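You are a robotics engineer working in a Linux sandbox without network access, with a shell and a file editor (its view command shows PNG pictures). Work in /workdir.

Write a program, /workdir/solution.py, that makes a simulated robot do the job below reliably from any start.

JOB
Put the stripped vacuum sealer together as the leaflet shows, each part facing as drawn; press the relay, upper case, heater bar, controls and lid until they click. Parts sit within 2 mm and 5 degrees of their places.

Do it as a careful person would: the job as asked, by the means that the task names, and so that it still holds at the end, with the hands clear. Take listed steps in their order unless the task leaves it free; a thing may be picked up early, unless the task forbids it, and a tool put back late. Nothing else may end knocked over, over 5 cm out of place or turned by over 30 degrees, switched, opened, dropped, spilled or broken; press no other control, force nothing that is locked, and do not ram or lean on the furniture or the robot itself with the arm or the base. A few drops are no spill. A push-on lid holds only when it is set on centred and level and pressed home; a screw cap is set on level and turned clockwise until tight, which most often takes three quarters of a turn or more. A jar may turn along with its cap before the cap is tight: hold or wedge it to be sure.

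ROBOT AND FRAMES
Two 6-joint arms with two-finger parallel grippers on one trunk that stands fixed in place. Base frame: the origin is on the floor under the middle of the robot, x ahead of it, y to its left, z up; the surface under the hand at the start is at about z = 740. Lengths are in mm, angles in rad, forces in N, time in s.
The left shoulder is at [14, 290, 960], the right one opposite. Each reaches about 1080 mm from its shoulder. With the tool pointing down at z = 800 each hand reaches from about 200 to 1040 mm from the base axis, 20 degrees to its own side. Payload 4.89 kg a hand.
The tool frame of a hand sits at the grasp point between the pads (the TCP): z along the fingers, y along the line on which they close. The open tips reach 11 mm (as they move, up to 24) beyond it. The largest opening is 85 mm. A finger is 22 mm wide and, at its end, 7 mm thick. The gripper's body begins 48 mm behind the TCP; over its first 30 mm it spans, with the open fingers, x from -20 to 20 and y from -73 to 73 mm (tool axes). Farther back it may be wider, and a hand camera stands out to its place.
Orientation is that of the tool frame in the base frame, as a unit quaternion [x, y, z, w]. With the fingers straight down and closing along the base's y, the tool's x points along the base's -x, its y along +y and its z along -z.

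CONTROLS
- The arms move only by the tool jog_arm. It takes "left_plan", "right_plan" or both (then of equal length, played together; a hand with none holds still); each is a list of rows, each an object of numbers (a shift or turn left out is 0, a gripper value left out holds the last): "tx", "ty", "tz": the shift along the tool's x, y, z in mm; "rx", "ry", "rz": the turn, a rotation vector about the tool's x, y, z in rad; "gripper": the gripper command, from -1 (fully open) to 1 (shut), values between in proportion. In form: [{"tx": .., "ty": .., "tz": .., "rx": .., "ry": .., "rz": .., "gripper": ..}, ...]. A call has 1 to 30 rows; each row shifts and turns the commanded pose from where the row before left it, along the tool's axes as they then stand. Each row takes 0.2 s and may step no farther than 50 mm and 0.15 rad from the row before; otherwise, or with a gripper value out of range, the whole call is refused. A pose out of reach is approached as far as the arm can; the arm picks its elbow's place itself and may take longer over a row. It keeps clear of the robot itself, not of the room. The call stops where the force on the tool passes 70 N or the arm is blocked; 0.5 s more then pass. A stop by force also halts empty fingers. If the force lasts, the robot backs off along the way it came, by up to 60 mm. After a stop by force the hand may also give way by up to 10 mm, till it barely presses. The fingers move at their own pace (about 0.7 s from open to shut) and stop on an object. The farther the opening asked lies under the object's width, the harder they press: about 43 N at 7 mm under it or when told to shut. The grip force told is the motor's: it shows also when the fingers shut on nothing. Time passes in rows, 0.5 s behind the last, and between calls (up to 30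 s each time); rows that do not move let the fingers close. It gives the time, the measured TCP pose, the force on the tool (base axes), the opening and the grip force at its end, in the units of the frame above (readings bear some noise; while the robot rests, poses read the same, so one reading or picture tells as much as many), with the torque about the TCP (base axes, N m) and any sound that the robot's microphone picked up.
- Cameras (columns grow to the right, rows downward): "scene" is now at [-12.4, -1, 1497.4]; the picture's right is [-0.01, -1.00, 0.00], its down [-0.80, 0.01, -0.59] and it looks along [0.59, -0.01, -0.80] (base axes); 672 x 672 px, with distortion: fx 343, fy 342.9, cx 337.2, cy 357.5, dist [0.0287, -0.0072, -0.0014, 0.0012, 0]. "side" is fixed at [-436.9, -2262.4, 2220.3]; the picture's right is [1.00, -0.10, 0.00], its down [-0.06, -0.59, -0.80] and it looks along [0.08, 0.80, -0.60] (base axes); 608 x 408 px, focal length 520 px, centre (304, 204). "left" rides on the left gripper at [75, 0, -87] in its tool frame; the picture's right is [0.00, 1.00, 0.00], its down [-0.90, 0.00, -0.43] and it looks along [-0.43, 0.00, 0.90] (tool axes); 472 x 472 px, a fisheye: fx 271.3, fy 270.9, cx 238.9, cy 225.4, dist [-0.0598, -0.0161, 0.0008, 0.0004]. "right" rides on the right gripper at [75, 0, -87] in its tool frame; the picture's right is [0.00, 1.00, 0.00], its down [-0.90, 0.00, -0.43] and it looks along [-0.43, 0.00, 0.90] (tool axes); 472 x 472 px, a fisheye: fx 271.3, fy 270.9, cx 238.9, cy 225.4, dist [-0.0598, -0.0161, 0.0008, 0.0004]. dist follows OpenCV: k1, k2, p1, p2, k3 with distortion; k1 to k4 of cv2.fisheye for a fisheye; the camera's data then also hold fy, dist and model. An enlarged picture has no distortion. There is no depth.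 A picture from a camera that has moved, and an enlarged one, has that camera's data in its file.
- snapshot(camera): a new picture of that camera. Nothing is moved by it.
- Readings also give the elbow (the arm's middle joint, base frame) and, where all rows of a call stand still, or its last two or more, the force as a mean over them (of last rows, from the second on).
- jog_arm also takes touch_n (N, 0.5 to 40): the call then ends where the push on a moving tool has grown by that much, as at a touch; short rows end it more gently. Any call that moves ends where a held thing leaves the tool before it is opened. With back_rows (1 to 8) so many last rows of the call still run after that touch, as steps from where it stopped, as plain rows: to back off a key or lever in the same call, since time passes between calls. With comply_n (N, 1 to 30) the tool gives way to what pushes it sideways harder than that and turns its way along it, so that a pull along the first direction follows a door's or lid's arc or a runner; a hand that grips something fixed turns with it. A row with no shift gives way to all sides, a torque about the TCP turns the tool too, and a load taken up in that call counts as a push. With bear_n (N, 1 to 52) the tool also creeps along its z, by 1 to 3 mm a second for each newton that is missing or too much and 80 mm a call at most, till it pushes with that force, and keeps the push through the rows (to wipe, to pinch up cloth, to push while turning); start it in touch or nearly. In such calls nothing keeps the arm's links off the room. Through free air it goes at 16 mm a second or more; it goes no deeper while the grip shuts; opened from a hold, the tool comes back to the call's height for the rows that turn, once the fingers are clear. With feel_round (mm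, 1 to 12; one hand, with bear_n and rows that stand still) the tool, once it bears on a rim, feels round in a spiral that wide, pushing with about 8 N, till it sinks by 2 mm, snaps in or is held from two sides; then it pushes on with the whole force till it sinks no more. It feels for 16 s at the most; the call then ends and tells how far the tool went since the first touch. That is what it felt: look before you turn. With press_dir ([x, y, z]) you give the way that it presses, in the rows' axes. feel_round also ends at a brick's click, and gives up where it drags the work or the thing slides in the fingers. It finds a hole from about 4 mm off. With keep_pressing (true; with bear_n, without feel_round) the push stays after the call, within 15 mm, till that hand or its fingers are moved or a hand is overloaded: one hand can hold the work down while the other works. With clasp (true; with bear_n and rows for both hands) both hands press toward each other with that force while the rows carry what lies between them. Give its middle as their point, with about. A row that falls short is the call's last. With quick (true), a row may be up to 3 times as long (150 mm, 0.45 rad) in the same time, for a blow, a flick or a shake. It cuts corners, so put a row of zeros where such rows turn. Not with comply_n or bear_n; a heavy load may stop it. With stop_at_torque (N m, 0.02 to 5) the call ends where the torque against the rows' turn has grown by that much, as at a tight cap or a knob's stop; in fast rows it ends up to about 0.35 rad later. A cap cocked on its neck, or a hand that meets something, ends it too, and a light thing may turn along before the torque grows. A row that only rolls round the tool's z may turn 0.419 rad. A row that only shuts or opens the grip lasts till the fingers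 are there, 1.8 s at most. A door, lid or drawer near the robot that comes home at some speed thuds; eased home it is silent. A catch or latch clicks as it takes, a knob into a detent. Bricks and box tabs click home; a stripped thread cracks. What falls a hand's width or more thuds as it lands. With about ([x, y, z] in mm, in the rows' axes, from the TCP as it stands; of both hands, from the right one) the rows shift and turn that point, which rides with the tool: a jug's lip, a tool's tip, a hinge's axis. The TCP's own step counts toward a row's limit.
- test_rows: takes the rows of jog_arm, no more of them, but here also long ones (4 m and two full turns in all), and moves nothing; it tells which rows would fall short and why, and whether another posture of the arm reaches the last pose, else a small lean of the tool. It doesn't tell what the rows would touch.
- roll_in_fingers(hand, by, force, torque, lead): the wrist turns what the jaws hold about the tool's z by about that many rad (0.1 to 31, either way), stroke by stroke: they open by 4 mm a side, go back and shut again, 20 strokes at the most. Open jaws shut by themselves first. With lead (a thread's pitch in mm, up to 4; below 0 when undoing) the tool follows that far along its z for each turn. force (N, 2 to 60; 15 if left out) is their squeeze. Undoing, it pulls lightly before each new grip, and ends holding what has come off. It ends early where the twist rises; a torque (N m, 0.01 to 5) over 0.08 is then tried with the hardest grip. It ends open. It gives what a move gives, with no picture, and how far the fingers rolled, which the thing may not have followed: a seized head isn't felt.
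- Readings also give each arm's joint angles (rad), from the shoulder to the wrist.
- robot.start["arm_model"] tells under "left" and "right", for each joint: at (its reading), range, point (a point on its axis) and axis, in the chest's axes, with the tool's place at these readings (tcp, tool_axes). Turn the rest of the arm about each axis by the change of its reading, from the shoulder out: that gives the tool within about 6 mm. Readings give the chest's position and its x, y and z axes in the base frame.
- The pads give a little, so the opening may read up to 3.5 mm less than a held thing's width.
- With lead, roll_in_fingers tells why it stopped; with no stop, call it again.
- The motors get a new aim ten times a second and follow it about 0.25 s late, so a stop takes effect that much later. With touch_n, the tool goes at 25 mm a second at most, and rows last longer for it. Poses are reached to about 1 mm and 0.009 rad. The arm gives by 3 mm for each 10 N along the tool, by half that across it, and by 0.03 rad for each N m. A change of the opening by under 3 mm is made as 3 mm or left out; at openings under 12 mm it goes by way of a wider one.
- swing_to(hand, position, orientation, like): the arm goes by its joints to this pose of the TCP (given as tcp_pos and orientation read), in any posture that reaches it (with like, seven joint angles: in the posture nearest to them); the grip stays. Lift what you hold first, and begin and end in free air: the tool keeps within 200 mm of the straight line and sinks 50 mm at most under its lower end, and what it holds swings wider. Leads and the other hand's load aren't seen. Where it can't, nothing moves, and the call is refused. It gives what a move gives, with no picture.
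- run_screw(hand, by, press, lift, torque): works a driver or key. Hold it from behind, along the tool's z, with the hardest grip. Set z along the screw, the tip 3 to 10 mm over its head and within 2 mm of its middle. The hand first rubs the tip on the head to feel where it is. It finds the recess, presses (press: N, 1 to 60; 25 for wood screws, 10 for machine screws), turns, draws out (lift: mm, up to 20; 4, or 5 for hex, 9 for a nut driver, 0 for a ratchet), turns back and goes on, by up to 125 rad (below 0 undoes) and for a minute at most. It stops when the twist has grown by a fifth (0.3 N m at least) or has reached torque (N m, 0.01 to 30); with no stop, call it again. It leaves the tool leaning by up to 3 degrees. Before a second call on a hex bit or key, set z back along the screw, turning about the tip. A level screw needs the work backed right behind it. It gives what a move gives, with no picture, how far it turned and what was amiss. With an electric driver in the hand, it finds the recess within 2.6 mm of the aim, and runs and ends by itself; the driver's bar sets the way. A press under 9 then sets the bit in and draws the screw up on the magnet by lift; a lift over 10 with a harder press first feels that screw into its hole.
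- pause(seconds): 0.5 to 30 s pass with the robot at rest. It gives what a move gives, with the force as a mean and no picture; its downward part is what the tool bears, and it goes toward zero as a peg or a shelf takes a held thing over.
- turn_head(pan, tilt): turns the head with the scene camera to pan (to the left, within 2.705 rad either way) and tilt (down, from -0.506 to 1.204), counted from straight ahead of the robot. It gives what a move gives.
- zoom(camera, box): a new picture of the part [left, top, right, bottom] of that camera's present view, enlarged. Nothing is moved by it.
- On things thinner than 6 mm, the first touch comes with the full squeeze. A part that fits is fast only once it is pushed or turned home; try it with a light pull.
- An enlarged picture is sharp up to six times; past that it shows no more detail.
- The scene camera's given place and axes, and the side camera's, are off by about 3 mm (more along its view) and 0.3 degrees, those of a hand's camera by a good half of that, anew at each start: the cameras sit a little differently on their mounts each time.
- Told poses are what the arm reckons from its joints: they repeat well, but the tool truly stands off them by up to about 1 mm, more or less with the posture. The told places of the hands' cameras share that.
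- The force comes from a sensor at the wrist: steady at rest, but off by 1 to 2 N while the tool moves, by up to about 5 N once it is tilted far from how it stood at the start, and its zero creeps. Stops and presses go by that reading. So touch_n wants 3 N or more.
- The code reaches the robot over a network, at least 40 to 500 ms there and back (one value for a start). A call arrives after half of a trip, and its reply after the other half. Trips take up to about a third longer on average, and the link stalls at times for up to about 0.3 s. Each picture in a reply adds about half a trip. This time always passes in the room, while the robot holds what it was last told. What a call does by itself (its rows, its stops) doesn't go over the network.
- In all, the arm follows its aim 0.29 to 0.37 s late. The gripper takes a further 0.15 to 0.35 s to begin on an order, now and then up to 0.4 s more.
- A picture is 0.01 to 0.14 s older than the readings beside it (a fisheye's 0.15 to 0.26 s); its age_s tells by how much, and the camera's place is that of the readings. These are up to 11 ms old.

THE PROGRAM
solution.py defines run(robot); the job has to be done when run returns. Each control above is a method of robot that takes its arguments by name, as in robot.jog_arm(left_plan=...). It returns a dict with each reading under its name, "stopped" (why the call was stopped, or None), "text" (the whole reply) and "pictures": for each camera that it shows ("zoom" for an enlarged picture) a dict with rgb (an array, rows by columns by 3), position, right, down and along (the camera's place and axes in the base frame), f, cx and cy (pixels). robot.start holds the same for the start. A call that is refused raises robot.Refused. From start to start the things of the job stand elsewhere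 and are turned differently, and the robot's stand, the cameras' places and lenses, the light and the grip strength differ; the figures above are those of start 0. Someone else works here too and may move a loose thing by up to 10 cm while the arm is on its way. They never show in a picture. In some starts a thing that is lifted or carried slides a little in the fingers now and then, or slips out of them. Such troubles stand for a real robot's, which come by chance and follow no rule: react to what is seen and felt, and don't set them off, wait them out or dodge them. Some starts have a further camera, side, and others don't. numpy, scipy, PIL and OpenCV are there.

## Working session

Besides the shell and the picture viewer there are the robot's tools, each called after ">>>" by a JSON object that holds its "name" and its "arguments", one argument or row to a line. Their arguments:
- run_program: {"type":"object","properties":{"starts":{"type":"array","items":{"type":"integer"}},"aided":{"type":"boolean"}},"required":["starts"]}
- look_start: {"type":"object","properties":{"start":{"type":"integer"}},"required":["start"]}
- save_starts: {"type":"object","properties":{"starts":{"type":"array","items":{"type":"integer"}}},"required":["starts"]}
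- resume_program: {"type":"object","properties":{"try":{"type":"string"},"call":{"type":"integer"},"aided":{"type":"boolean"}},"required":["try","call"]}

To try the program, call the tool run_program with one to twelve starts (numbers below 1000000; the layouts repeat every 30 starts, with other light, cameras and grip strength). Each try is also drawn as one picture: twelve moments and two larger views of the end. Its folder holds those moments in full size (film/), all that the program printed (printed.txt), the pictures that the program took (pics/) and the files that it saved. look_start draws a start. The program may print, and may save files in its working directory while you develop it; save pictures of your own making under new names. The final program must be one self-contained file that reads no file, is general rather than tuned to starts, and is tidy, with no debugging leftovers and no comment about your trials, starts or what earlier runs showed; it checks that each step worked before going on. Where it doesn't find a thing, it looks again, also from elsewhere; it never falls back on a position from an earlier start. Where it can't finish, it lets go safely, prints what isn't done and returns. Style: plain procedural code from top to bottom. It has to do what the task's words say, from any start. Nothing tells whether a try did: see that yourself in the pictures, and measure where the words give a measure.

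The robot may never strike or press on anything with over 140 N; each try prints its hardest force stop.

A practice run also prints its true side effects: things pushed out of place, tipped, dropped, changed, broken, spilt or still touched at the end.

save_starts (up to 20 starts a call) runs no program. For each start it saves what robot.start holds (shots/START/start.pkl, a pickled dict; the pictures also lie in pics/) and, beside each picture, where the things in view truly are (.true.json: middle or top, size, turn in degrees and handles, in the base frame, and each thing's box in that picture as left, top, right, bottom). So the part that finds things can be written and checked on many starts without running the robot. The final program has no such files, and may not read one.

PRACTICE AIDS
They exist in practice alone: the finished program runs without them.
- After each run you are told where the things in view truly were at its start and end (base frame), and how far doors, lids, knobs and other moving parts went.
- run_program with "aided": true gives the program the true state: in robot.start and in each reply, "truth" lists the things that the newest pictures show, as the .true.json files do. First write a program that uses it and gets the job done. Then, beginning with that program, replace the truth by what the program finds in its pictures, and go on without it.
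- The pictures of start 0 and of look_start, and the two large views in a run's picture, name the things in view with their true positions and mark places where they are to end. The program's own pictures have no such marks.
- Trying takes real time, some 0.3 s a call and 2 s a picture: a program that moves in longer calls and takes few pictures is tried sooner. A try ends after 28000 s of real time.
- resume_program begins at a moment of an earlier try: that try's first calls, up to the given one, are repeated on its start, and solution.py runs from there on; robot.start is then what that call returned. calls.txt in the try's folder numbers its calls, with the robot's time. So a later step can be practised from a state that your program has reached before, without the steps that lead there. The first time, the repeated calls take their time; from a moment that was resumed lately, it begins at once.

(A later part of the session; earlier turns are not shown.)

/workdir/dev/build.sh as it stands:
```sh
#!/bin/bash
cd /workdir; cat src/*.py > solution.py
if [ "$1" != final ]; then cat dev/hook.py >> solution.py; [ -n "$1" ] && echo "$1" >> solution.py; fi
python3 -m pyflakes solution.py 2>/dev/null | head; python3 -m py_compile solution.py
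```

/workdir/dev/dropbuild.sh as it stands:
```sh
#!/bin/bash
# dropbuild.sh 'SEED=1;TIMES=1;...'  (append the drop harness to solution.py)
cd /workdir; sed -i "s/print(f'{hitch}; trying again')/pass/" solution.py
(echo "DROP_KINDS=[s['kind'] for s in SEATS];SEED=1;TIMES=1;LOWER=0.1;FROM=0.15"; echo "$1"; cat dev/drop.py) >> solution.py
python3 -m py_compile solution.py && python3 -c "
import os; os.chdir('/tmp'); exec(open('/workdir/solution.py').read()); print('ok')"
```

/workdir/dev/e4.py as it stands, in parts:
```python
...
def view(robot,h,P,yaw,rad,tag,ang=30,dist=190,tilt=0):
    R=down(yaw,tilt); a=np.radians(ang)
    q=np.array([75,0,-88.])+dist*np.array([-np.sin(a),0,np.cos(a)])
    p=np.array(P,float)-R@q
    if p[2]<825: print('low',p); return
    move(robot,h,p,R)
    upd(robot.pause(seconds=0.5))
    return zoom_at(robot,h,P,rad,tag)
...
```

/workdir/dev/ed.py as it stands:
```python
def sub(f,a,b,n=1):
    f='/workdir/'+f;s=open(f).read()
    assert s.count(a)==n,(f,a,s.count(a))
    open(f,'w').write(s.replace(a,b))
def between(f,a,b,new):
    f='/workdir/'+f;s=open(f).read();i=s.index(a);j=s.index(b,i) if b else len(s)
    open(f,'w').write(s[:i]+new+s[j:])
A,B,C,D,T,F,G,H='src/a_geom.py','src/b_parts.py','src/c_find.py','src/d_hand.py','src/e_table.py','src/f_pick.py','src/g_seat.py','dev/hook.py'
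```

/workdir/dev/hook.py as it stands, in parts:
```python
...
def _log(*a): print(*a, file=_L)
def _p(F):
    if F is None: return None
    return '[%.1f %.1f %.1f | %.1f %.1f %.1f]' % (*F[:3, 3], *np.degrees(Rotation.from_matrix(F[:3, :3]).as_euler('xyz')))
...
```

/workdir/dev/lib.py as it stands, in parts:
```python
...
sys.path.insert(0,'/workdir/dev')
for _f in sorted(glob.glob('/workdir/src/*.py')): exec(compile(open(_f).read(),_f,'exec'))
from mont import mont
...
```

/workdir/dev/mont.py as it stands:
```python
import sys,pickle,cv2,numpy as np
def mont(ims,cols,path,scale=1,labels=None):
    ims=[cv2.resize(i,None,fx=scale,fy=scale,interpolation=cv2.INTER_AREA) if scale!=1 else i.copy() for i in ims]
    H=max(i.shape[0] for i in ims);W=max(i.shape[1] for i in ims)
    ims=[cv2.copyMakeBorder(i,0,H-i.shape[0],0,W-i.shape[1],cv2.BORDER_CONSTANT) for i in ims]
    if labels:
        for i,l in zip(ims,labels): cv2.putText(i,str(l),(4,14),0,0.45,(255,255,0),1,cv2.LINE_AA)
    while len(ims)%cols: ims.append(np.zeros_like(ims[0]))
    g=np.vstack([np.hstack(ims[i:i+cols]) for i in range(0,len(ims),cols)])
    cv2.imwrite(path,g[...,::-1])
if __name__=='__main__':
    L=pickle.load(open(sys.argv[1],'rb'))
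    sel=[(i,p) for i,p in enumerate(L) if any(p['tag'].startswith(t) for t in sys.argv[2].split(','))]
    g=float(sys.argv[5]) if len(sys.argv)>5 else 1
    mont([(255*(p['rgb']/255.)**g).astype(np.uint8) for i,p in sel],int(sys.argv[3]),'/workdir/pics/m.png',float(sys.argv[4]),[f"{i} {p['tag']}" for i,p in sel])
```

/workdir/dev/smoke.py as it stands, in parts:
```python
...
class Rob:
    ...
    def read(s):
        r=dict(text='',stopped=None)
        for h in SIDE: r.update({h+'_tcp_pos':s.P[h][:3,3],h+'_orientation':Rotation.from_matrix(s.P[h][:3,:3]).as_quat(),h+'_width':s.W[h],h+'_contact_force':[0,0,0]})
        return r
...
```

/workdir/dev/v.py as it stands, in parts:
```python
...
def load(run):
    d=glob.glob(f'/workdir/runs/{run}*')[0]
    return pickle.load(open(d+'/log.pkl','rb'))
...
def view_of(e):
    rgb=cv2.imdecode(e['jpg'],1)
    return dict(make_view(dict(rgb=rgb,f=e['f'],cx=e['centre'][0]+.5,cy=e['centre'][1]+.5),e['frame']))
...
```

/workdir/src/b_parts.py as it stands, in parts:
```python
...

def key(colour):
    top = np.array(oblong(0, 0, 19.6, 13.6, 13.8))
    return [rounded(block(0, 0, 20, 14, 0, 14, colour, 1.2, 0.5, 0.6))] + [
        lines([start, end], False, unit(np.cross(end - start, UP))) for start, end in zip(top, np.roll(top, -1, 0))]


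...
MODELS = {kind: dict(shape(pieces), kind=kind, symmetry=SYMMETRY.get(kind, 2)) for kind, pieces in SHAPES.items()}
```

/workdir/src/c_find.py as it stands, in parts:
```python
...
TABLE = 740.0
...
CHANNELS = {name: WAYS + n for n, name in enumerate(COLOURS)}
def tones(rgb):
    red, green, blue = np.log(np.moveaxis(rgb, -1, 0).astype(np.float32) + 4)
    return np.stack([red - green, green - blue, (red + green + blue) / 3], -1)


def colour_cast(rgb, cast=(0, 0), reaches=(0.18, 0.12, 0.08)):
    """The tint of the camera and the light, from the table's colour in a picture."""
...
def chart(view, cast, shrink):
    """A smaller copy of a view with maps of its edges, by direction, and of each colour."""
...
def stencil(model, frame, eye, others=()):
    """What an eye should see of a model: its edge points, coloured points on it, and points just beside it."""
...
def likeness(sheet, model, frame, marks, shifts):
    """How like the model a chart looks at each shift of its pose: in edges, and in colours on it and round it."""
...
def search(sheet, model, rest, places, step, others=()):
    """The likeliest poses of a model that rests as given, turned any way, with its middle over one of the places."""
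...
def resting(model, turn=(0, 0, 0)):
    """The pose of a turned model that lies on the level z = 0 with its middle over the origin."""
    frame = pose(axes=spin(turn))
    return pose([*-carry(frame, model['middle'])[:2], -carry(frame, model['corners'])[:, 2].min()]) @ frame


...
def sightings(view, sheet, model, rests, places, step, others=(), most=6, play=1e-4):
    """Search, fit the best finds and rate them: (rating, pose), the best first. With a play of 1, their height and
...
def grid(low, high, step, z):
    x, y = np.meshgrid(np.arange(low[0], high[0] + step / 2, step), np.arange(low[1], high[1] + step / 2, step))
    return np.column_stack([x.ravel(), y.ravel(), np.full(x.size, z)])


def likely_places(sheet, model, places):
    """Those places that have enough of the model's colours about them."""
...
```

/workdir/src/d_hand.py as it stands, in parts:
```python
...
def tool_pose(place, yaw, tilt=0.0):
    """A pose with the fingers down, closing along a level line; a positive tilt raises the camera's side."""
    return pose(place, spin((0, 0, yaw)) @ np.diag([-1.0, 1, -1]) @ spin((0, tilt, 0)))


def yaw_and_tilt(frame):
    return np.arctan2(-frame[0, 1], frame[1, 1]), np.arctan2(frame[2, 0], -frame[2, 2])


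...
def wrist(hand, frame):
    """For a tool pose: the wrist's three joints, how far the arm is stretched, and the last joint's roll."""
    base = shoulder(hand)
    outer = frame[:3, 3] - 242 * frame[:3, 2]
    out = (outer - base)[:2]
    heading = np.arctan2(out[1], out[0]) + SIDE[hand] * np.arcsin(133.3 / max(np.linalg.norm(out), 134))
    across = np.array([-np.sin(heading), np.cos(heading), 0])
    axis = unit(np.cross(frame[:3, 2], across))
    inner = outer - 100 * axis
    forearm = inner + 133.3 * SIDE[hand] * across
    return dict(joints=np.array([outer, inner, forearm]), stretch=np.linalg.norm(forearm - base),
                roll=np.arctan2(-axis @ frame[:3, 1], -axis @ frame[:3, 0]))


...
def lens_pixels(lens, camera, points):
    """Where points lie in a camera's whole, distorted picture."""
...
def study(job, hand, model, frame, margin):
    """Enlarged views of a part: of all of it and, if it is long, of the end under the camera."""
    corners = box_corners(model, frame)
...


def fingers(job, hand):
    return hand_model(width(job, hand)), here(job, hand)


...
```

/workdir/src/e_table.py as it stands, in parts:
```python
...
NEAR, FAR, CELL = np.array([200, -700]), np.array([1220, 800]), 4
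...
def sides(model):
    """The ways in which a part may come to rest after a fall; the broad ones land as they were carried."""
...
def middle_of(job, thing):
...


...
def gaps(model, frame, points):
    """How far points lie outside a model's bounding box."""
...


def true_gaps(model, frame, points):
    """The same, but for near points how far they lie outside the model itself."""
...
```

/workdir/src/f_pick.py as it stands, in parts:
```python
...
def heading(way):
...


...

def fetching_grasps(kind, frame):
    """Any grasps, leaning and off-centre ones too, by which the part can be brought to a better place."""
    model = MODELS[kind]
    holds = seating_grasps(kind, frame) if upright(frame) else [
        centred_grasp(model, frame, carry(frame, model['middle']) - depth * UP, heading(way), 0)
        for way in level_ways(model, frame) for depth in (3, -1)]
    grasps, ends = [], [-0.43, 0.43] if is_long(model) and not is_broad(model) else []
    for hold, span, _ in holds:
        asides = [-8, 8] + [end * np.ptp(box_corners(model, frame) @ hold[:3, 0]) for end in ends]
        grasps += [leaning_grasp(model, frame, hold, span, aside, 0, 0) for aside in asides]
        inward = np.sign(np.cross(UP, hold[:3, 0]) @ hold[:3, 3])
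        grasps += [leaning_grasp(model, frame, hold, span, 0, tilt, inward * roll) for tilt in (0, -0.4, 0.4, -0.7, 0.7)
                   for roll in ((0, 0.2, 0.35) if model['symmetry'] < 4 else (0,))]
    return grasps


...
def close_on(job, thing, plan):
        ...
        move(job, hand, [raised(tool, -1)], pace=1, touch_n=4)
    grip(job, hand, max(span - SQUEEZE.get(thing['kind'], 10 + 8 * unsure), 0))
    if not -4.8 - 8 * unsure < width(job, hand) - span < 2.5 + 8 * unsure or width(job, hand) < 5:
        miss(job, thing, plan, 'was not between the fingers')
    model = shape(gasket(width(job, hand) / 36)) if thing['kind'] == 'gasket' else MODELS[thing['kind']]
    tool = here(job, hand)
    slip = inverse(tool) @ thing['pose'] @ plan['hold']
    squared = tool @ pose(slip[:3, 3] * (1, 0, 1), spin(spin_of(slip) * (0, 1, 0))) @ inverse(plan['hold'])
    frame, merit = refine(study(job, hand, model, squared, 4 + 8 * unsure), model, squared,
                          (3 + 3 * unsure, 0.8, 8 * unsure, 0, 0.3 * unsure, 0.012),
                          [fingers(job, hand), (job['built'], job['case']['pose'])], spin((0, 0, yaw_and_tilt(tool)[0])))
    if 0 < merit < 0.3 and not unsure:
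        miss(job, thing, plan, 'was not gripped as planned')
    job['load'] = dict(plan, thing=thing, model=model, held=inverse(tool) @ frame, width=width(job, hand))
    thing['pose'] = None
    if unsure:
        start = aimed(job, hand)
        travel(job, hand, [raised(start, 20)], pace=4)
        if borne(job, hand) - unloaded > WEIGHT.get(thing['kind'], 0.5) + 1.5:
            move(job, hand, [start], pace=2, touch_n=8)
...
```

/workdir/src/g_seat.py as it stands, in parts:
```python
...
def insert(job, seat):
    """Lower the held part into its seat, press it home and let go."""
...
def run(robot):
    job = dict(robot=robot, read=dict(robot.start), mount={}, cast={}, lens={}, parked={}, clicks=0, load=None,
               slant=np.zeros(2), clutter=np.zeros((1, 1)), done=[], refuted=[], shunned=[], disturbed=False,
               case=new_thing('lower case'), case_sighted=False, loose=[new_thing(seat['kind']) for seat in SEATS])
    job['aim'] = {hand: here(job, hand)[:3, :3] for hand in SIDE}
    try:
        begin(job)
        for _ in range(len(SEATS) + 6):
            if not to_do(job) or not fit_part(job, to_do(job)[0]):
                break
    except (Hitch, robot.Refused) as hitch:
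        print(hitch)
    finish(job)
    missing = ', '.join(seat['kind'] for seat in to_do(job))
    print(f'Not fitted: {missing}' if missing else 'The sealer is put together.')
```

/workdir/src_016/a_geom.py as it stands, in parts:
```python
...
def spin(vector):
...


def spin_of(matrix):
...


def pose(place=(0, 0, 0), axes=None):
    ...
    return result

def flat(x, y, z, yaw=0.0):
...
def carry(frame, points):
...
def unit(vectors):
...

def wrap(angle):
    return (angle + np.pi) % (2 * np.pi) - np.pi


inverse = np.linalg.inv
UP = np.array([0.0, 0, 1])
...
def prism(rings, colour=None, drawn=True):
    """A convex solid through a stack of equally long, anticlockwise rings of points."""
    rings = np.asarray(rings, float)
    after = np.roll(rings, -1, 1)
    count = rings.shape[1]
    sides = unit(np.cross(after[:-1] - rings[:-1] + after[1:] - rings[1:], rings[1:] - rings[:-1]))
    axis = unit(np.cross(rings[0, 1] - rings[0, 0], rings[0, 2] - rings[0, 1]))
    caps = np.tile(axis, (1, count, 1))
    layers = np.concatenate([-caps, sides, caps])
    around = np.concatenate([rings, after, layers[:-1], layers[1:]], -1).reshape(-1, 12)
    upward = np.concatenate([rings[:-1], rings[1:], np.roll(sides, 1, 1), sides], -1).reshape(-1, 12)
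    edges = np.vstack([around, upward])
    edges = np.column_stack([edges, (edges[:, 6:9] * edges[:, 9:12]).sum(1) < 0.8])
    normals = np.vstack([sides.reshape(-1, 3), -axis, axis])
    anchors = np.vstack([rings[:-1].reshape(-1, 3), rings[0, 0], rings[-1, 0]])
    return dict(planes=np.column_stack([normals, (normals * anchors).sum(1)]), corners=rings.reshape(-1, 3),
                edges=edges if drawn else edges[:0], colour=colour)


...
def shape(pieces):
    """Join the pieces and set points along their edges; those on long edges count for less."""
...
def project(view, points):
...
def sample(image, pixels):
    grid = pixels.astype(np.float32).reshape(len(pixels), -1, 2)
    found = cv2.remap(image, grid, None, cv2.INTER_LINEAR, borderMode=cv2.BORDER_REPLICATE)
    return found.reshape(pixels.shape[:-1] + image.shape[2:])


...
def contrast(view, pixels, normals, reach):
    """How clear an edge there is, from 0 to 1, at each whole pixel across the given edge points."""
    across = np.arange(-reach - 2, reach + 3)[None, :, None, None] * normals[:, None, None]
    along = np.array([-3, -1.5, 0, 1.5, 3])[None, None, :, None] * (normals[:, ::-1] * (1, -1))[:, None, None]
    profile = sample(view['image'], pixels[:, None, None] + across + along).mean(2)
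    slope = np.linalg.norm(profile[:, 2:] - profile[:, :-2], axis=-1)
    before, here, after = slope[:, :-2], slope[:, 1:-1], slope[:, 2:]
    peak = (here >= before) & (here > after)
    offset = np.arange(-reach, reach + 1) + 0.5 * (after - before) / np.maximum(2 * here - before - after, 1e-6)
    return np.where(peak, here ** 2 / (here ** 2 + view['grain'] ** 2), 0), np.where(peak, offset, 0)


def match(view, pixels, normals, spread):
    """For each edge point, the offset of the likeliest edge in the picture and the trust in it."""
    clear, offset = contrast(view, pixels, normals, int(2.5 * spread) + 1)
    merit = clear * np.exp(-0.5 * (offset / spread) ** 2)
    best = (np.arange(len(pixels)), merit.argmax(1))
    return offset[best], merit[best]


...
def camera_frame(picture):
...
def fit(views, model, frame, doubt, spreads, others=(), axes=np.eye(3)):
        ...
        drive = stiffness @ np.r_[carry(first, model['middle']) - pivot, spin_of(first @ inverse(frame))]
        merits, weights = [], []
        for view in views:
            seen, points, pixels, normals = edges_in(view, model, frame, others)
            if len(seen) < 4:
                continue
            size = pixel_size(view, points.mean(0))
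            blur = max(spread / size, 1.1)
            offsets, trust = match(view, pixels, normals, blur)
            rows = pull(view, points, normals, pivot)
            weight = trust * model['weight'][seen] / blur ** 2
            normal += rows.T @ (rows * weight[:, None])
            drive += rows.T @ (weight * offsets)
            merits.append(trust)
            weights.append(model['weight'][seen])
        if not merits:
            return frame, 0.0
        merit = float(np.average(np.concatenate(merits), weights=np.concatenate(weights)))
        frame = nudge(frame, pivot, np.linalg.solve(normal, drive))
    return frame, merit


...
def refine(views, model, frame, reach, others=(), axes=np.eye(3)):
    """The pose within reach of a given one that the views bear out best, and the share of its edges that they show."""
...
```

```bash
cd /workdir/dev; cp -r ../src ../src_044; cat > /tmp/e1.py <<'EOF'
from ed import *
import re,glob
between(A,"def wrap(angle):","inverse = np.linalg.inv","")
for f in glob.glob('/workdir/src/*.py')+['/workdir/dev/hook.py']:
    s=open(f).read(); s=re.sub(r"(?<![\w'])width\((job|a\[0\]),",r"finger_gap(\1,",s); open(f,'w').write(s)
sub(A,"    sides = unit(np.cross(after[:-1]","    walls = unit(np.cross(after[:-1]")
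sub(A,"[-caps, sides, caps]","[-caps, walls, caps]")
sub(A,"np.roll(sides, 1, 1), sides]","np.roll(walls, 1, 1), walls]")
sub(A,"[sides.reshape(-1, 3)","[walls.reshape(-1, 3)")
sub(A,"    grid = pixels.astype(np.float32).reshape(len(pixels), -1, 2)\n    found = cv2.remap(image, grid,","    where = pixels.astype(np.float32).reshape(len(pixels), -1, 2)\n    found = cv2.remap(image, where,")
between(A,"    before, here, after =","def match(","""    before, own, after = slope[:, :-2], slope[:, 1:-1], slope[:, 2:]
    peak = (own >= before) & (own > after)
    offset = np.arange(-reach, reach + 1) + 0.5 * (after - before) / np.maximum(2 * own - before - after, 1e-6)
    return np.where(peak, own ** 2 / (own ** 2 + view['grain'] ** 2), 0), np.where(peak, offset, 0)


""")
sub(A,"offsets, trust = match","offsets, support = match")
sub(A,"weight = trust * model","weight = support * model")
sub(A,"merits.append(trust)","merits.append(support)")
sub(D,"    heading = np.arctan2(out[1], out[0])","    bearing = np.arctan2(out[1], out[0])")
sub(D,"[-np.sin(heading), np.cos(heading), 0]","[-np.sin(bearing), np.cos(bearing), 0]")
sub(B,"def key(colour):","def key_top(colour):")
sub(B,": key('",": key_top('",3)
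sub(G,"""    except (Hitch, robot.Refused) as hitch:
        print(hitch)
""","""    except Exception as trouble:
        print(f'Giving up: {trouble}')
""")
EOF
python3 -c "import sys;sys.path.insert(0,'.');exec(open('/tmp/e1.py').read())"; cd ..; grep -n "wrap(" dev/*.py | grep -v _wrap | head -3; awk 'length>120{print FILENAME":"FNR": "$0}' src/*.py
```

```text
dev/t1.py:10:        t=ts[0];p=carry(inverse(T),t['centre']);yw=np.degrees(wrap(2*(np.radians(t['yaw'])-yaw_and_tilt(T)[0]))/2)
dev/x1.py:11:        return '(%.1f %.1f z%.1f yaw%.1f)' % (*(o[:3, 3] - seat['place']), np.degrees(wrap(2 * heading(o[:3, 0])) / 2))
src/c_find.py:77:         cv2.fillConvexPoly(expected, cv2.convexHull(project(sheet, corners).astype(np.int32) + 1), CHANNELS.get(colour, 0))
src/c_find.py:200:     """Seen from straight above, how many more millimetres are cut off a block's corners at one end than at the other."""
src/c_find.py:215:     """A plain block fills the same room in several poses; only its foot is chamfered. Gives the pose that the view shows."""
src/c_find.py:216:     poses = [frame @ nudge(np.eye(4), model['middle'], np.r_[0, 0, 0, turn.as_rotvec()]) for turn in Rotation.create_group('O')
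src/d_hand.py:82:     first, last = (np.r_[frame[:3, 3], yaw_and_tilt(frame), spin_of(inverse(tool_pose(0, *yaw_and_tilt(frame))) @ frame)]
src/d_hand.py:86:     count = int(max(np.linalg.norm(change[:3]) / pace, (np.hypot(*change[3:5]) + np.linalg.norm(change[5:])) / turn)) + 1
src/e_table.py:172:         part_way = pose((*(0.6 * path[-1][:2, 3] + 0.4 * end[:2, 3]), max(path[-1][2, 3], over[2, 3])), path[-1][:3, :3])
src/e_table.py:199:     pixels = lens_pixels(lens, camera_frame(lens), [(x, y, TABLE) for x in (NEAR[0], FAR[0]) for y in (NEAR[1], FAR[1])])
src/e_table.py:218:     """Note what in the head's view is not a lost part: foreign things that were there at first, or are too big for it."""
src/e_table.py:240:         taken = any(min(gaps(model_of(job, other), other['pose'], middle), gaps(model, frame, middle_of(job, other))) < 3
src/e_table.py:247:     """How much a find of a lost part counts: less on the backdrop, where it was sought in vain, and far from its last place."""
src/f_pick.py:165:     return max(-gap, min(gap, *(true_gaps(model, frame, carry(place, other['points'])).min() for other, place in known)))
src/f_pick.py:171:     colours = likeness(sheet, model, frame, stencil(model, frame, sheet['frame'][:3, 3], others), np.zeros((1, 3)))[1, 0]
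src/f_pick.py:196:     distinct = [frame for n, frame in enumerate(frames) if not any(alike(model, frame, other, 4) for other in frames[:n])]
src/f_pick.py:321:                           [fingers(job, hand), (job['built'], job['case']['pose'])], spin((0, 0, yaw_and_tilt(tool)[0])))
src/g_seat.py:63:                 and fit([view], model, home, (0.5, 0.5, 0.5, 0.005, 0.005, 0.005), (0.6, 0.4), others)[1] < 0.5 * usual):
src/g_seat.py:120:     """Carry the held part over the case, make sure that the case is there, and lower the part to just above its seat."""
src/g_seat.py:141:     """For a long part without lead-in: dip one end into the recess, feel for its sides, slide to its end and lower the rest.
```

```bash
cd /workdir/dev; cat > /tmp/e1.py <<'EOF'
from ed import *
sub(C,"""        cv2.fillConvexPoly(expected, cv2.convexHull(project(sheet, corners).astype(np.int32) + 1), CHANNELS.get(colour, 0))
""","""        outline = cv2.convexHull(project(sheet, corners).astype(np.int32) + 1)
        cv2.fillConvexPoly(expected, outline, CHANNELS.get(colour, 0))
""")
sub(C,"how many more millimetres are cut off a block's corners at one end than at the other.","how much more is cut off a block's corners at one end than at the other.")
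sub(C,"only its foot is chamfered. Gives the pose that the view shows.","only its foot is chamfered. Gives the pose in the view.")
sub(C,"turn.as_rotvec()]) for turn in Rotation.create_group('O')\n","turn.as_rotvec()])\n             for turn in Rotation.create_group('O')\n")
sub(D,"""yaw_and_tilt(frame), spin_of(inverse(tool_pose(0, *yaw_and_tilt(frame))) @ frame)]
                   for frame""","""yaw_and_tilt(frame),
                         spin_of(inverse(tool_pose(0, *yaw_and_tilt(frame))) @ frame)] for frame""")
sub(D,"""    count = int(max(np.linalg.norm(change[:3]) / pace, (np.hypot(*change[3:5]) + np.linalg.norm(change[5:])) / turn)) + 1
""","""    angle = np.hypot(*change[3:5]) + np.linalg.norm(change[5:])
    count = int(max(np.linalg.norm(change[:3]) / pace, angle / turn)) + 1
""")
sub(T,"""        part_way = pose((*(0.6 * path[-1][:2, 3] + 0.4 * end[:2, 3]), max(path[-1][2, 3], over[2, 3])), path[-1][:3, :3])
""","""        last = path[-1]
        part_way = pose((*(0.6 * last[:2, 3] + 0.4 * end[:2, 3]), max(last[2, 3], over[2, 3])), last[:3, :3])
""")
sub(T,"""    pixels = lens_pixels(lens, camera_frame(lens), [(x, y, TABLE) for x in (NEAR[0], FAR[0]) for y in (NEAR[1], FAR[1])])
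""","""    corners = [(x, y, TABLE) for x in (NEAR[0], FAR[0]) for y in (NEAR[1], FAR[1])]
    pixels = lens_pixels(lens, camera_frame(lens), corners)
""")
sub(T,"foreign things that were there at first, or are too big for it.","foreign things that were there at first or are too big.")
sub(T,"gaps(model, frame, middle_of(job, other))) < 3\n                    for other","\n                        gaps(model, frame, middle_of(job, other))) < 3 for other")
sub(T,"other['pose'], middle), \n","other['pose'], middle),\n")
sub(T,"less on the backdrop, where it was sought in vain, and far from its last place.","less on the backdrop, where it was sought in vain, or far away.")
sub(F,"""    return max(-gap, min(gap, *(true_gaps(model, frame, carry(place, other['points'])).min() for other, place in known)))
""","""    under = (true_gaps(model, frame, carry(place, other['points'])).min() for other, place in known)
    return max(-gap, min(gap, *under))
""")
sub(F,"""    colours = likeness(sheet, model, frame, stencil(model, frame, sheet['frame'][:3, 3], others), np.zeros((1, 3)))[1, 0]
""","""    marks = stencil(model, frame, sheet['frame'][:3, 3], others)
    colours = likeness(sheet, model, frame, marks, np.zeros((1, 3)))[1, 0]
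""")
sub(F,"for n, frame in enumerate(frames) if not any(","for n, frame in enumerate(frames)\n                if not any(")
between(F,"    frame, merit = refine(study(job, hand, model, squared","    if 0 < merit < 0.3","""    others = [fingers(job, hand), (job['built'], job['case']['pose'])]
    frame, merit = refine(study(job, hand, model, squared, 4 + 8 * unsure), model, squared,
                          (3 + 3 * unsure, 0.8, 8 * unsure, 0, 0.3 * unsure, 0.012), others,
                          spin((0, 0, yaw_and_tilt(tool)[0])))
""")
sub(G,"(0.5, 0.5, 0.5, 0.005, 0.005, 0.005)","3 * (0.5,) + 3 * (0.005,)")
sub(G,"make sure that the case is there, and lower the part to just above its seat.","make sure that the case is there, and lower the part to near its seat.")
sub(G,"feel for its sides, slide to its end and lower the rest.\n    If the recess's end","feel for its sides, slide to its end and lower\n    the rest. If the recess's end")
sub(F,"the board" if False else "def fetching_grasps","def fetching_grasps")
EOF
python3 -c "import sys;sys.path.insert(0,'.');exec(open('/tmp/e1.py').read())"; cd ..; awk 'length>120{print FILENAME":"FNR": "$0}' src/*.py
cat >> dev/drop.py <<'EOF'
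_fp = fit_part; _moved = set()
def fit_part(job, seat):
    n = len(job['done'])
    if n in globals().get('SHIFT_AT', ()) and n not in _moved:
        _moved.add(n); c = job['case']['pose']; r = np.random.default_rng(n + int(c[0, 3]))
        job['case']['pose'] = flat(*(c[:2, 3] + r.uniform(-45, 45, 2)), TABLE, heading(c[:3, 0]) + r.uniform(-.25, .25))
        _log(' HITCH CASE SHIFT', _p(c), _p(job['case']['pose']))
    return _fp(job, seat)
EOF
bash dev/build.sh; bash dev/dropbuild.sh "SEED=7;SHIFT_AT=(4,12);DROP_KINDS=['pump','transformer','upper case','heater','knob','display','lid']"
```

```text
ok
```

>>> {"name": "run_program", "arguments": {
  "starts": [38,39,40]
}}

```text
start 38: the program ran to its end; ended at 2820 s after 1262 calls; force stops 0; side effects: none; picture: runs/045_start38/film.png
truly, at the start (base frame, mm): lower case middle [512.0, 51.0, 754.0], turned 31.0 degrees; transformer middle [630.0, -194.0, 759.0], turned 19.0 degrees; small pump middle [741.0, -320.0, 757.0], turned 16.0 degrees; air valve middle [736.0, -152.0, 757.0], turned -128.0 degrees; air filter middle [540.0, -113.0, 750.0], turned -178.0 degrees; air pipe middle [730.0, -221.0, 748.0], turned 95.0 degrees; control board middle [609.0, -300.0, 748.0], turned 180.0 degrees; drip tray middle [717.0, 391.0, 747.0], turned -3.0 degrees; oblong gasket middle [720.0, 504.0, 746.0], turned -177.0 degrees; relay middle [817.0, -351.0, 747.0], turned -28.0 degrees; upper case middle [793.0, 35.0, 766.0], turned -90.0 degrees; heater bar middle [759.0, 436.0, 746.0], turned -4.0 degrees; lid catch middle [905.0, -216.0, 746.0], turned 18.0 degrees; lid catch middle [966.0, -227.0, 746.0], turned -177.0 degrees; green key top middle [775.0, -166.0, 747.0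], turned 113.0 degrees; orange key top middle [923.0, -289.0, 747.0], turned -6.0 degrees
truly, at the end (base frame, mm): lower case middle [509.0, 48.0, 754.0], turned 30.0 degrees; transformer middle [409.0, 36.0, 765.0], turned 31.0 degrees; small pump middle [489.0, 84.0, 763.0], turned 30.0 degrees; air valve middle [567.0, 129.0, 763.0], turned -150.0 degrees; air filter middle [608.0, 78.0, 756.0], turned 148.0 degrees; air pipe middle [541.0, 114.0, 781.0], turned 31.0 degrees; control board middle [477.0, 1.0, 759.0], turned -150.0 degrees; drip tray middle [519.0, 30.0, 781.0], turned 31.0 degrees; oblong gasket middle [519.0, 30.0, 784.0], turned -150.0 degrees; relay middle [563.0, 51.0, 756.0], turned 30.0 degrees; upper case middle [509.0, 48.0, 786.0], turned 30.0 degrees; heater bar middle [537.0, 1.0, 780.0], turned 30.0 degrees; lid catch middle [636.0, 88.0, 783.0], turned -150.0 degrees; lid catch middle [413.0, -43.0, 783.0], turned -150.0 degrees; green key top middle [515.0, 101.0, 804.0], turned -150.0 degrees; orange key top middle [546.0, 119.0, 804.0], turned 29.0 degrees
The sealer is put together.

start 39: the program ran to its end; ended at 2242 s after 1039 calls; force stops 0; side effects: none; picture: runs/045_start39/film.png
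truly, at the start (base frame, mm): lower case middle [543.0, 89.0, 754.0], turned -92.0 degrees; transformer middle [595.0, -292.0, 759.0], turned -102.0 degrees; small pump middle [738.0, -255.0, 757.0], turned 79.0 degrees; air valve middle [305.0, -199.0, 757.0], turned 180.0 degrees; air filter middle [510.0, -130.0, 750.0], turned -36.0 degrees; air pipe middle [543.0, -216.0, 748.0], turned -32.0 degrees; control board middle [636.0, -104.0, 748.0], turned -171.0 degrees; drip tray middle [559.0, 496.0, 747.0], turned 34.0 degrees; oblong gasket middle [550.0, 399.0, 746.0], turned -3.0 degrees; relay middle [649.0, -316.0, 747.0], turned -91.0 degrees; upper case middle [700.0, 79.0, 766.0], turned -91.0 degrees; heater bar middle [608.0, 595.0, 746.0], turned -173.0 degrees; lid catch middle [737.0, -123.0, 746.0], turned 36.0 degrees; lid catch middle [641.0, -162.0, 746.0], turned 164.0 degrees; green key top middle [376.0, -91.0, 747.0], turned -49.0 degrees; orange key top middle [725.0, -174.0, 747.0], turned -99.0 degrees
truly, at the end (base frame, mm): lower case middle [542.0, 88.0, 754.0], turned -92.0 degrees; transformer middle [585.0, 180.0, 765.0], turned -92.0 degrees; small pump middle [582.0, 87.0, 763.0], turned -92.0 degrees; air valve middle [579.0, -3.0, 763.0], turned -92.0 degrees; air filter middle [513.0, -11.0, 756.0], turned -60.0 degrees; air pipe middle [580.0, 27.0, 781.0], turned -92.0 degrees; control board middle [519.0, 141.0, 759.0], turned -92.0 degrees; drip tray middle [521.0, 88.0, 781.0], turned 88.0 degrees; oblong gasket middle [521.0, 89.0, 784.0], turned -92.0 degrees; relay middle [515.0, 41.0, 756.0], turned -92.0 degrees; upper case middle [542.0, 88.0, 786.0], turned -92.0 degrees; heater bar middle [487.0, 90.0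, 780.0], turned 88.0 degrees; lid catch middle [507.0, -40.0, 783.0], turned 88.0 degrees; lid catch middle [517.0, 218.0, 783.0], turned -92.0 degrees; green key top middle [583.0, 54.0, 804.0], turned -92.0 degrees; orange key top middle [581.0, 19.0, 804.0], turned -92.0 degrees
The sealer is put together.

start 40: the program ran to its end; ended at 2434 s after 1189 calls; force stops 0; side effects: none; picture: runs/045_start40/film.png
truly, at the start (base frame, mm): lower case middle [562.0, 53.0, 754.0], turned -103.0 degrees; transformer middle [691.0, -178.0, 759.0], turned 11.0 degrees; small pump middle [771.0, -213.0, 757.0], turned 102.0 degrees; air valve middle [894.0, -341.0, 757.0], turned 52.0 degrees; air filter middle [644.0, -266.0, 750.0], turned -109.0 degrees; air pipe middle [938.0, -258.0, 748.0], turned 102.0 degrees; control board middle [841.0, -197.0, 748.0], turned -86.0 degrees; drip tray middle [677.0, 367.0, 747.0], turned -168.0 degrees; oblong gasket middle [700.0, 533.0, 746.0], turned 5.0 degrees; relay middle [783.0, -315.0, 747.0], turned -90.0 degrees; upper case middle [770.0, 50.0, 766.0], turned -85.0 degrees; heater bar middle [710.0, 438.0, 746.0], turned -2.0 degrees; lid catch middle [827.0, -343.0, 746.0], turned -106.0 degrees; lid catch middle [624.0, -197.0, 746.0], turned 164.0 degrees; green key top middle [524.0, -257.0, 747.0], turned 46.0 degrees; orange key top middle [469.0, -328.0, 747.0], turned 44.0 degrees
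truly, at the end (base frame, mm): lower case middle [566.0, 49.0, 754.0], turned -105.0 degrees; transformer middle [628.0, 129.0, 765.0], turned 75.0 degrees; small pump middle [604.0, 39.0, 763.0], turned -104.0 degrees; air valve middle [582.0, -48.0, 763.0], turned 75.0 degrees; air filter middle [515.0, -41.0, 756.0], turned -116.0 degrees; air pipe middle [590.0, -19.0, 781.0], turned 75.0 degrees; control board middle [554.0, 106.0, 759.0], turned -105.0 degrees; drip tray middle [545.0, 54.0, 781.0], turned -105.0 degrees; oblong gasket middle [546.0, 54.0, 784.0], turned 75.0 degrees; relay middle [529.0, 9.0, 756.0], turned -104.0 degrees; upper case middle [566.0, 49.0, 786.0], turned -105.0 degrees; heater bar middle [512.0, 63.0, 780.0], turned 75.0 degrees; lid catch middle [504.0, -68.0, 783.0], turned 75.0 degrees; lid catch middle [570.0, 181.0, 783.0], turned -105.0 degrees; green key top middle [598.0, 7.0, 804.0], turned 74.0 degrees; orange key top middle [589.0, -27.0, 804.0], turned 76.0 degrees
The sealer is put together.
```

```bash
cd /workdir; for d in runs/045_*; do echo "## $d clicks $(grep -c heard $d/log.txt)"; awk '/^== /{k=$2" "$3; sub(/ \(call/,"",k)} /HITCH/{sub(/^ *HITCH\?? /,""); sub(/\[.*/,""); a[k]=a[k] "; " $0; if(!(k in o)){o[k]=++n; ks[n]=k}} END{for(i=1;i<=n;i++)print ks[i] ":" a[ks[i]]}' $d/log.txt | sed 's/the //g' | cut -c1-420; done
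```

```text
## runs/045_start38 clicks 12
pump:; DROP table at ; dropped; right hand was stopped on its way
transformer:; DROP table at ; dropped
pipe:; pipe has slid in fingers; CASE SHIFT 
filter:; lower case is not where it was seen
upper case:; all in place True; DROP table at ; dropped; all in place True
heater:; DROP table at ; dropped
knob:; knob is not where it was seen; left hand was stopped on its way; right hand was stopped on its way; knob needed more room; knob lies elsewhere; knob lies elsewhere; knob lies elsewhere; knob was not between fingers; right hand cannot get there; knob lies elsewhere; DROP table at ; dropped; CASE SHIFT 
catch:; lower case is not where it was seen
display:; DROP table at ; dropped
lid:; all in place True; DROP case at ; dropped; left hand was stopped on its way; right hand was stopped on its way; left hand was stopped on its way; all in place True
## runs/045_start39 clicks 11
pump:; DROP table at ; dropped
transformer:; DROP table at ; dropped
pipe:; CASE SHIFT 
filter:; lower case is not where it was seen
upper case:; all in place True; DROP table at ; dropped; all in place True
heater:; DROP case at ; dropped; heater was not between fingers
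knob:; DROP case at ; dropped; CASE SHIFT 
catch:; lower case is not where it was seen
display:; DROP table at ; dropped
lid:; all in place True; DROP case at ; dropped; all in place True
## runs/045_start40 clicks 12
valve:; valve was not between fingers; valve is not where it was seen
pump:; DROP table at ; dropped; pump needed more room
transformer:; DROP case at ; dropped
pipe:; CASE SHIFT 
filter:; lower case is not where it was seen
upper case:; all in place True; DROP case at ; dropped; all in place True
heater:; DROP table at ; dropped
knob:; DROP case at ; dropped; left hand was stopped on its way; left hand was stopped on its way; CASE SHIFT 
catch:; lower case is not where it was seen
display:; DROP table at ; dropped
lid:; all in place True; DROP case at ; dropped; left hand was stopped on its way; left hand was stopped on its way; all in place True
```

```bash
cd /workdir; grep -ho "heard: [a-z ]*" runs/045_start38/log.txt runs/045_start40/log.txt | sort | uniq -c; L=runs/045_start38/log.txt; grep -B12 "has slid" $L | cut -c1-170; grep -o "survey.*knob [^;]*" $L | sed 's/ lower case.*knob/ knob/' | tr '\n' ';'; echo; awk '/^== /{p=($2=="knob")} p' $L | grep -E "HITCH|sightings|believe|located|plan" | cut -c1-150 | head -42
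```

```text
     22 heard: snap 
      2 heard: thud
     best v43 refit_load pipe m0.40 d[-0.1 -0.5 -0.1 | 0.1 -0.0 0.2]
     best v43 refit_load pipe m0.37 d[-0.1 -0.5 0.1 | -0.3 0.5 0.3]
     best v43 refit_load pipe m0.39 d[-0.3 -0.5 0.1 | -0.0 -0.1 0.2]
     best v43 refit_case built m0.63 d[0.4 -0.4 -0.0 | -0.0 0.0 0.0]
   #227 t481 r n1  -> [542.7 116.1 814.9] y31.5 t-0.5 F[-0.6, 0.0, 0.5] w9.4/31 
      to go 13.4 off [-0.1 -0.3]
   #228 t484 r n25 {'touch_n': 10} -> [543.  116.2 809.7] y31.5 t-0.5 F[-1.0, -0.5, 1.3] w9.4/31 TOUCH 11 
      to go 8.2 off [ 0.21 -0.38]
   #229 t485 r n4  -> [542.3 116.2 814.5] y31.5 t-0.5 F[-0.4, 0.5, 0.0] w9.4/31 
     best v44 refit_load pipe m0.33 d[-0.1 -0.4 -0.2 | 0.0 0.1 0.2]
     best v44 refit_load pipe m0.36 d[0.3 0.1 -1.0 | 0.5 -0.7 0.2]
     best v44 refit_load pipe m0.41 d[4.6 2.3 -6.6 | 2.2 -3.4 0.1]
 HITCH the pipe has slid in the fingers
survey () knob [911. 233.];survey ('high',) knob [902. 235.];survey ('high',) knob [902. 235.];survey ('high',) knob [902. 235.];survey ('high',) knob [902. 235.];survey ('high',) knob [903. 236.];survey ('high',) knob [902. 236.];survey ('high',) knob None;survey ('aside',) knob None;survey ('high',) knob None;survey ('aside',) knob [ 899. -212.];survey ('high',) knob [ 598. -266.];
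  plan 93.5 left 24.0 38.0 fetch
     sightings v135 ['0.13']
 HITCH the knob is not where it was seen
     sightings v136 ['0.17', '0.15', '0.14', '0.14', '0.14', '0.13'] [896.8 -205.4 752.0 | 90.0 -0.0 18.9] []
  believe None
     sightings v137 ['0.34', '0.29', '0.26', '0.26', '0.25', '0.25'] [885.7 230.8 752.0 | 90.0 -0.0 87.7] []
  believe None
     sightings v138 ['0.16', '0.15', '0.15', '0.14', '0.14', '0.14'] [897.0 -205.2 752.0 | 90.0 -0.0 18.0] []
  believe None
     sightings v139 ['0.14', '0.14', '0.12', '0.12', '0.12', '0.10'] [634.0 83.8 779.5 | 96.9 -18.6 138.2] []
  believe None
     sightings v140 ['0.17', '0.16', '0.15', '0.14', '0.13', '0.13'] [896.9 -205.4 752.0 | 90.0 0.0 18.2] []
  believe None
     sightings v141 ['0.14', '0.14', '0.13', '0.13', '0.12', '0.12'] [558.9 43.9 807.5 | 83.9 -0.1 31.1] []
  believe [642.4 92.4 786.1 | 90.0 0.0 -62.0]
  plan 41.2 left 24.0 38.0 fetch
     sightings v142 ['0.21', '0.17', '0.13', '0.11', '0.10', '0.09'] [644.7 95.3 771.8 | 88.3 19.3 -58.0] []
  located knob [634.3 86.2 765.3 | 90.0 -0.0 120.7] [640.31  89.82 765.29]
  plan 423.5 left 24.0 38.0 fetch
 HITCH the left hand was stopped on its way
  plan 426.4 right 24.0 38.0 fetch
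     sightings v144 ['0.17', '0.14', '0.12', '0.11', '0.10', '0.10'] [645.5 93.5 773.4 | 85.2 -20.3 -58.3] []
  located knob [646.4 93.8 763.2 | 90.0 -0.0 -59.9] [640.33  90.26 763.18]
  plan 427.9 right 24.0 38.0 fetch
 HITCH the right hand was stopped on its way
  plan 438.4 left 24.0 38.0 fetch
     sightings v146 ['0.17', '0.16', '0.14', '0.13', '0.13', '0.10'] [643.3 92.1 778.9 | 97.2 18.9 -54.4] []
  located knob [612.2 52.9 794.1 | 90.0 0.0 -148.5] [608.51  58.83 794.14]
  plan 53.5 left 24.0 38.0 fetch
 HITCH the knob needed more room
  plan 55.1 right 14.0 28.0 fetch
     sightings v148 ['0.16', '0.15', '0.13', '0.13', '0.13', '0.12'] [640.7 90.7 775.1 | 91.5 -25.8 -59.9] []
 HITCH the knob lies elsewhere
  plan 419.4 left 14.0 28.0 fetch
     sightings v149 ['0.13', '0.13', '0.13', '0.12', '0.10', '0.10'] [598.0 63.0 807.4 | 88.7 22.6 29.9] []
 HITCH the knob lies elsewhere
  plan 62.7 right 24.0 38.0 fetch
     sightings v150 ['0.13', '0.13', '0.12', '0.12', '0.12', '0.11'] [641.0 90.0 783.8 | 88.7 -16.5 -65.8] []
 HITCH the knob lies elsewhere
  plan 69.8 left 24.0 38.0 fetch
     sightings v151 ['0.17', '0.14', '0.13', '0.12', '0.12', '0.12'] [639.3 91.6 769.4 | 83.6 -0.3 -59.7] []
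  located knob [596.8 60.8 806.0 | 90.0 0.0 28.6] [600.2   54.62 806.01]
```

```bash
cd /workdir; L=runs/045_start38/log.txt;  awk '/^== /{p=($2=="knob")} p' $L | grep -E "HITCH|sightings|believe|located|plan" | cut -c1-150 | sed -n 43,66p; python3 dev/v.py 045_start38 4 1 1; python3 -c "
import cv2;a=cv2.imread('pics/m.png');print(a.shape);cv2.imwrite('pics/m1.png',cv2.resize(a,None,fx=1500/a.shape[1],fy=1500/a.shape[1],interpolation=cv2.INTER_AREA))"; python3 dev/v.py 045_start38 42,43,43r,137r 4 0.7
```

```text
  plan 65.8 left 14.0 28.0 fetch
 HITCH the knob was not between the fingers
     sightings v153 ['0.16', '0.15', '0.15', '0.15', '0.14', '0.14'] [897.2 -205.5 752.0 | 90.0 0.0 16.7] []
  believe [897.2 -205.5 752.0 | 90.0 0.0 16.7]
  plan 172.5 right 14.0 21.0 fetch
 HITCH the right hand cannot get there
  plan 214.5 right 14.0 21.0 fetch
     sightings v154 ['0.51', '0.33', '0.32', '0.32', '0.28', '0.26'] [852.8 -178.5 740.0 | 0.0 0.0 3.6] []
 HITCH the knob lies elsewhere
  plan 360.1 right 24 38 fetch
     sightings v155 ['0.77', '0.32', '0.26', '0.24', '0.24', '0.24'] [852.5 -178.3 740.0 | -0.0 -0.0 0.6] []
  located knob [852.6 -178.2 740.0 | -0.0 0.0 -0.9] [ 852.64 -178.21  747.  ]
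  plan 309.9 right 24 38 fetch
  held [-6.8 0.0 28.6 | 180.0 0.2 -0.0] vs plan [1.1 0.0 0.7 | -0.0 0.2 -0.0]
  plan 2.7 right 24 38 seat
     sightings v158 ['0.77', '0.32', '0.30', '0.29', '0.28', '0.24'] [620.6 -299.5 740.0 | -0.0 0.0 0.5] []
  located knob [620.5 -299.5 740.0 | -0.0 0.0 6.4] [ 620.5 -299.5  747. ]
  plan 2.9 right 24 38 seat
  held [0.2 0.3 28.1 | 180.0 0.2 -0.6] vs plan [0.1 0.3 0.2 | -0.0 0.2 -0.6]
 HITCH DROP table at [ 548. -188.  851.]
 HITCH dropped
     sightings v161 ['0.48', '0.38', '0.36', '0.34', '0.34', '0.32'] [598.5 -266.4 740.0 | -0.0 0.0 -5.0] []
  believe [598.5 -266.4 740.0 | 0.0 -0.0 -5.0]
  plan 2.9 right 24 38 seat
(995, 2608, 3)
```

View /workdir/pics/m1.png

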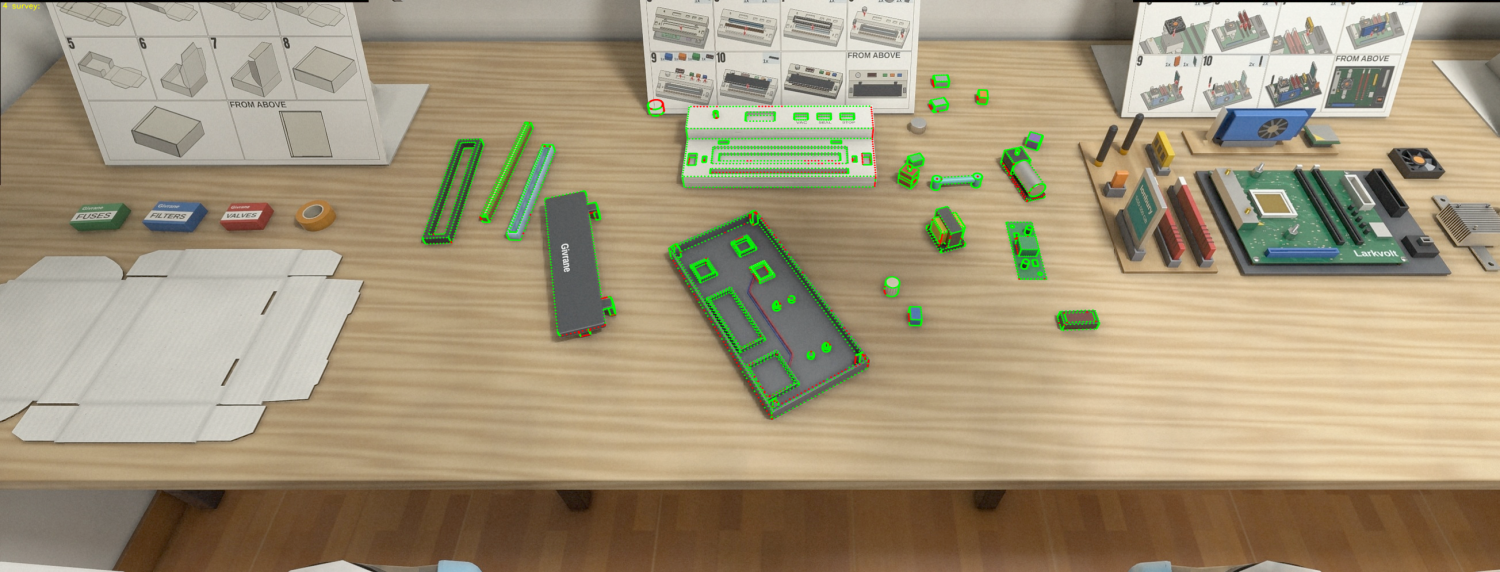

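View /workdir/pics/m.png

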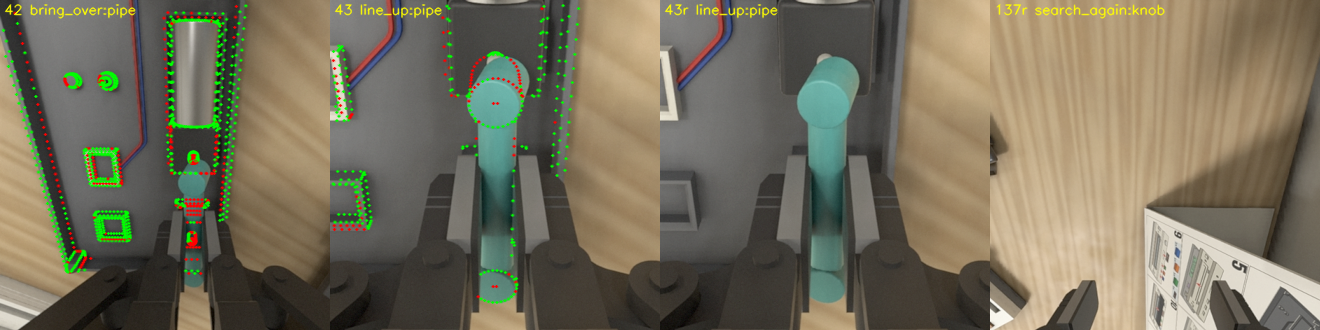

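```bash
cd /workdir; bash dev/build.sh; cd dev; cat lib.py | head -30; cat > /tmp/k1.py <<'EOF'
import sys; sys.path.insert(0,'/workdir/dev')
from v import *
V=load('045_start38')['views']; e=V[4]; view=view_of(e)
cast=colour_cast(view['rgb']); sheet=chart(view,cast,2); model=MODELS['knob']; rest=resting(model)
places=grid(NEAR,FAR-30,4,TABLE); likely=likely_places(sheet,model,places)
true=np.array([858,-181,740.])
print('likely',len(likely),(np.linalg.norm(likely-true,axis=1)<15).sum())
print([(round(s,2),f[:2,3].round()) for s,f in search(sheet,model,rest,likely,4)][:14])
print([(round(s,2),f[:2,3].round()) for s,f in sightings(view,sheet,model,[rest],likely,4,most=10)])
r=sightings(view,sheet,model,[rest],grid(true-20,true+20,4,TABLE),4)
print([(round(s,2),f[:2,3].round()) for s,f in r])
f=r[0][1]; print(likeness(sheet,model,f,stencil(model,f,view['frame'][:3,3]),np.zeros((1,3))).T)
p=project(view,carry(f,[0,0,14])).astype(int)
t=tones(cv2.GaussianBlur(view['rgb'],(0,0),1.5)); print(cast, t[p[1],p[0]]-np.r_[cast,0], t[p[1]+18,p[0]]-np.r_[cast,0], t[p[1],p[0]+40]-np.r_[cast,0])
crop=view['rgb'][p[1]-50:p[1]+50,p[0]-50:p[0]+50,::-1]
q=p//2; ms=[cv2.cvtColor((255*sheet['maps'][CHANNELS[c],q[1]-25:q[1]+25,q[0]-25:q[0]+25]).astype(np.uint8),cv2.COLOR_GRAY2BGR) for c in ('metal','wood','lit wood')]
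cv2.imwrite('/workdir/pics/m.png',np.hstack([cv2.resize(x,(250,250)) for x in [crop]+ms]))
EOF
python3 /tmp/k1.py
```

```text
import sys,pickle,json,time,glob,os
os.environ['OMP_NUM_THREADS']=os.environ['OPENBLAS_NUM_THREADS']='1'
sys.path.insert(0,'/workdir/dev')
for _f in sorted(glob.glob('/workdir/src/*.py')): exec(compile(open(_f).read(),_f,'exec'))
from mont import mont
np.set_printoptions(precision=2,suppress=True,linewidth=200)
NM={'lower case':'lower case','upper case':'upper case','transformer':'transformer','small pump':'pump','air valve':'valve','air filter':'filter','air pipe':'pipe','control board':'board','drip tray':'tray','oblong gasket':'gasket','relay':'relay','heater bar':'heater','lid catch':'catch','green key top':'green key','orange key top':'orange key'}
def true_pose(t):
    m=MODELS[NM[t['name']]];R=spin((0,0,np.radians(t['yaw'])))
    if t['tilt']>45: R=R@(spin((np.pi/2,0,0)) if t['name']=='relay' else spin((0,np.pi/2,0)))
    return pose((*t['centre'][:2],740))@resting(m,spin_of(R))
def draw(view,items,others=(),gam=0.7,s=1,im=None):
    if im is None:
        im=(255*(view['rgb']/255.)**gam).astype('u1')
        if s!=1: im=cv2.resize(im,None,fx=s,fy=s,interpolation=cv2.INTER_CUBIC)
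    for model,frame in items:
        seen,pts,px,n=edges_in(view,model,frame,others)
        if len(px):
            o,m=match(view,px,n,1.5)
            for p,k in zip(px,m):
                cv2.circle(im,tuple(int(round(x)) for x in ((p+.5)*s-.5)*16),14,(0,255,0) if k>.4 else (255,0,0),-1,cv2.LINE_AA,4)
    return im
likely 36910 35
[(np.float64(0.55), array([ 916., -224.])), (np.float64(0.29), array([ 756., -100.])), (np.float64(0.28), array([ 724., -456.]))]
[(np.float64(0.47), array([ 916., -223.])), (np.float64(0.27), array([ 758., -101.])), (np.float64(0.17), array([ 725., -457.]))]
[(np.float64(0.44), array([ 865., -185.]))]
[[0.74 0.56]]
[0.01 0.04] [-0.01  0.02  4.99] [0.18 0.3  4.44] [0.14 0.28 5.03]
```

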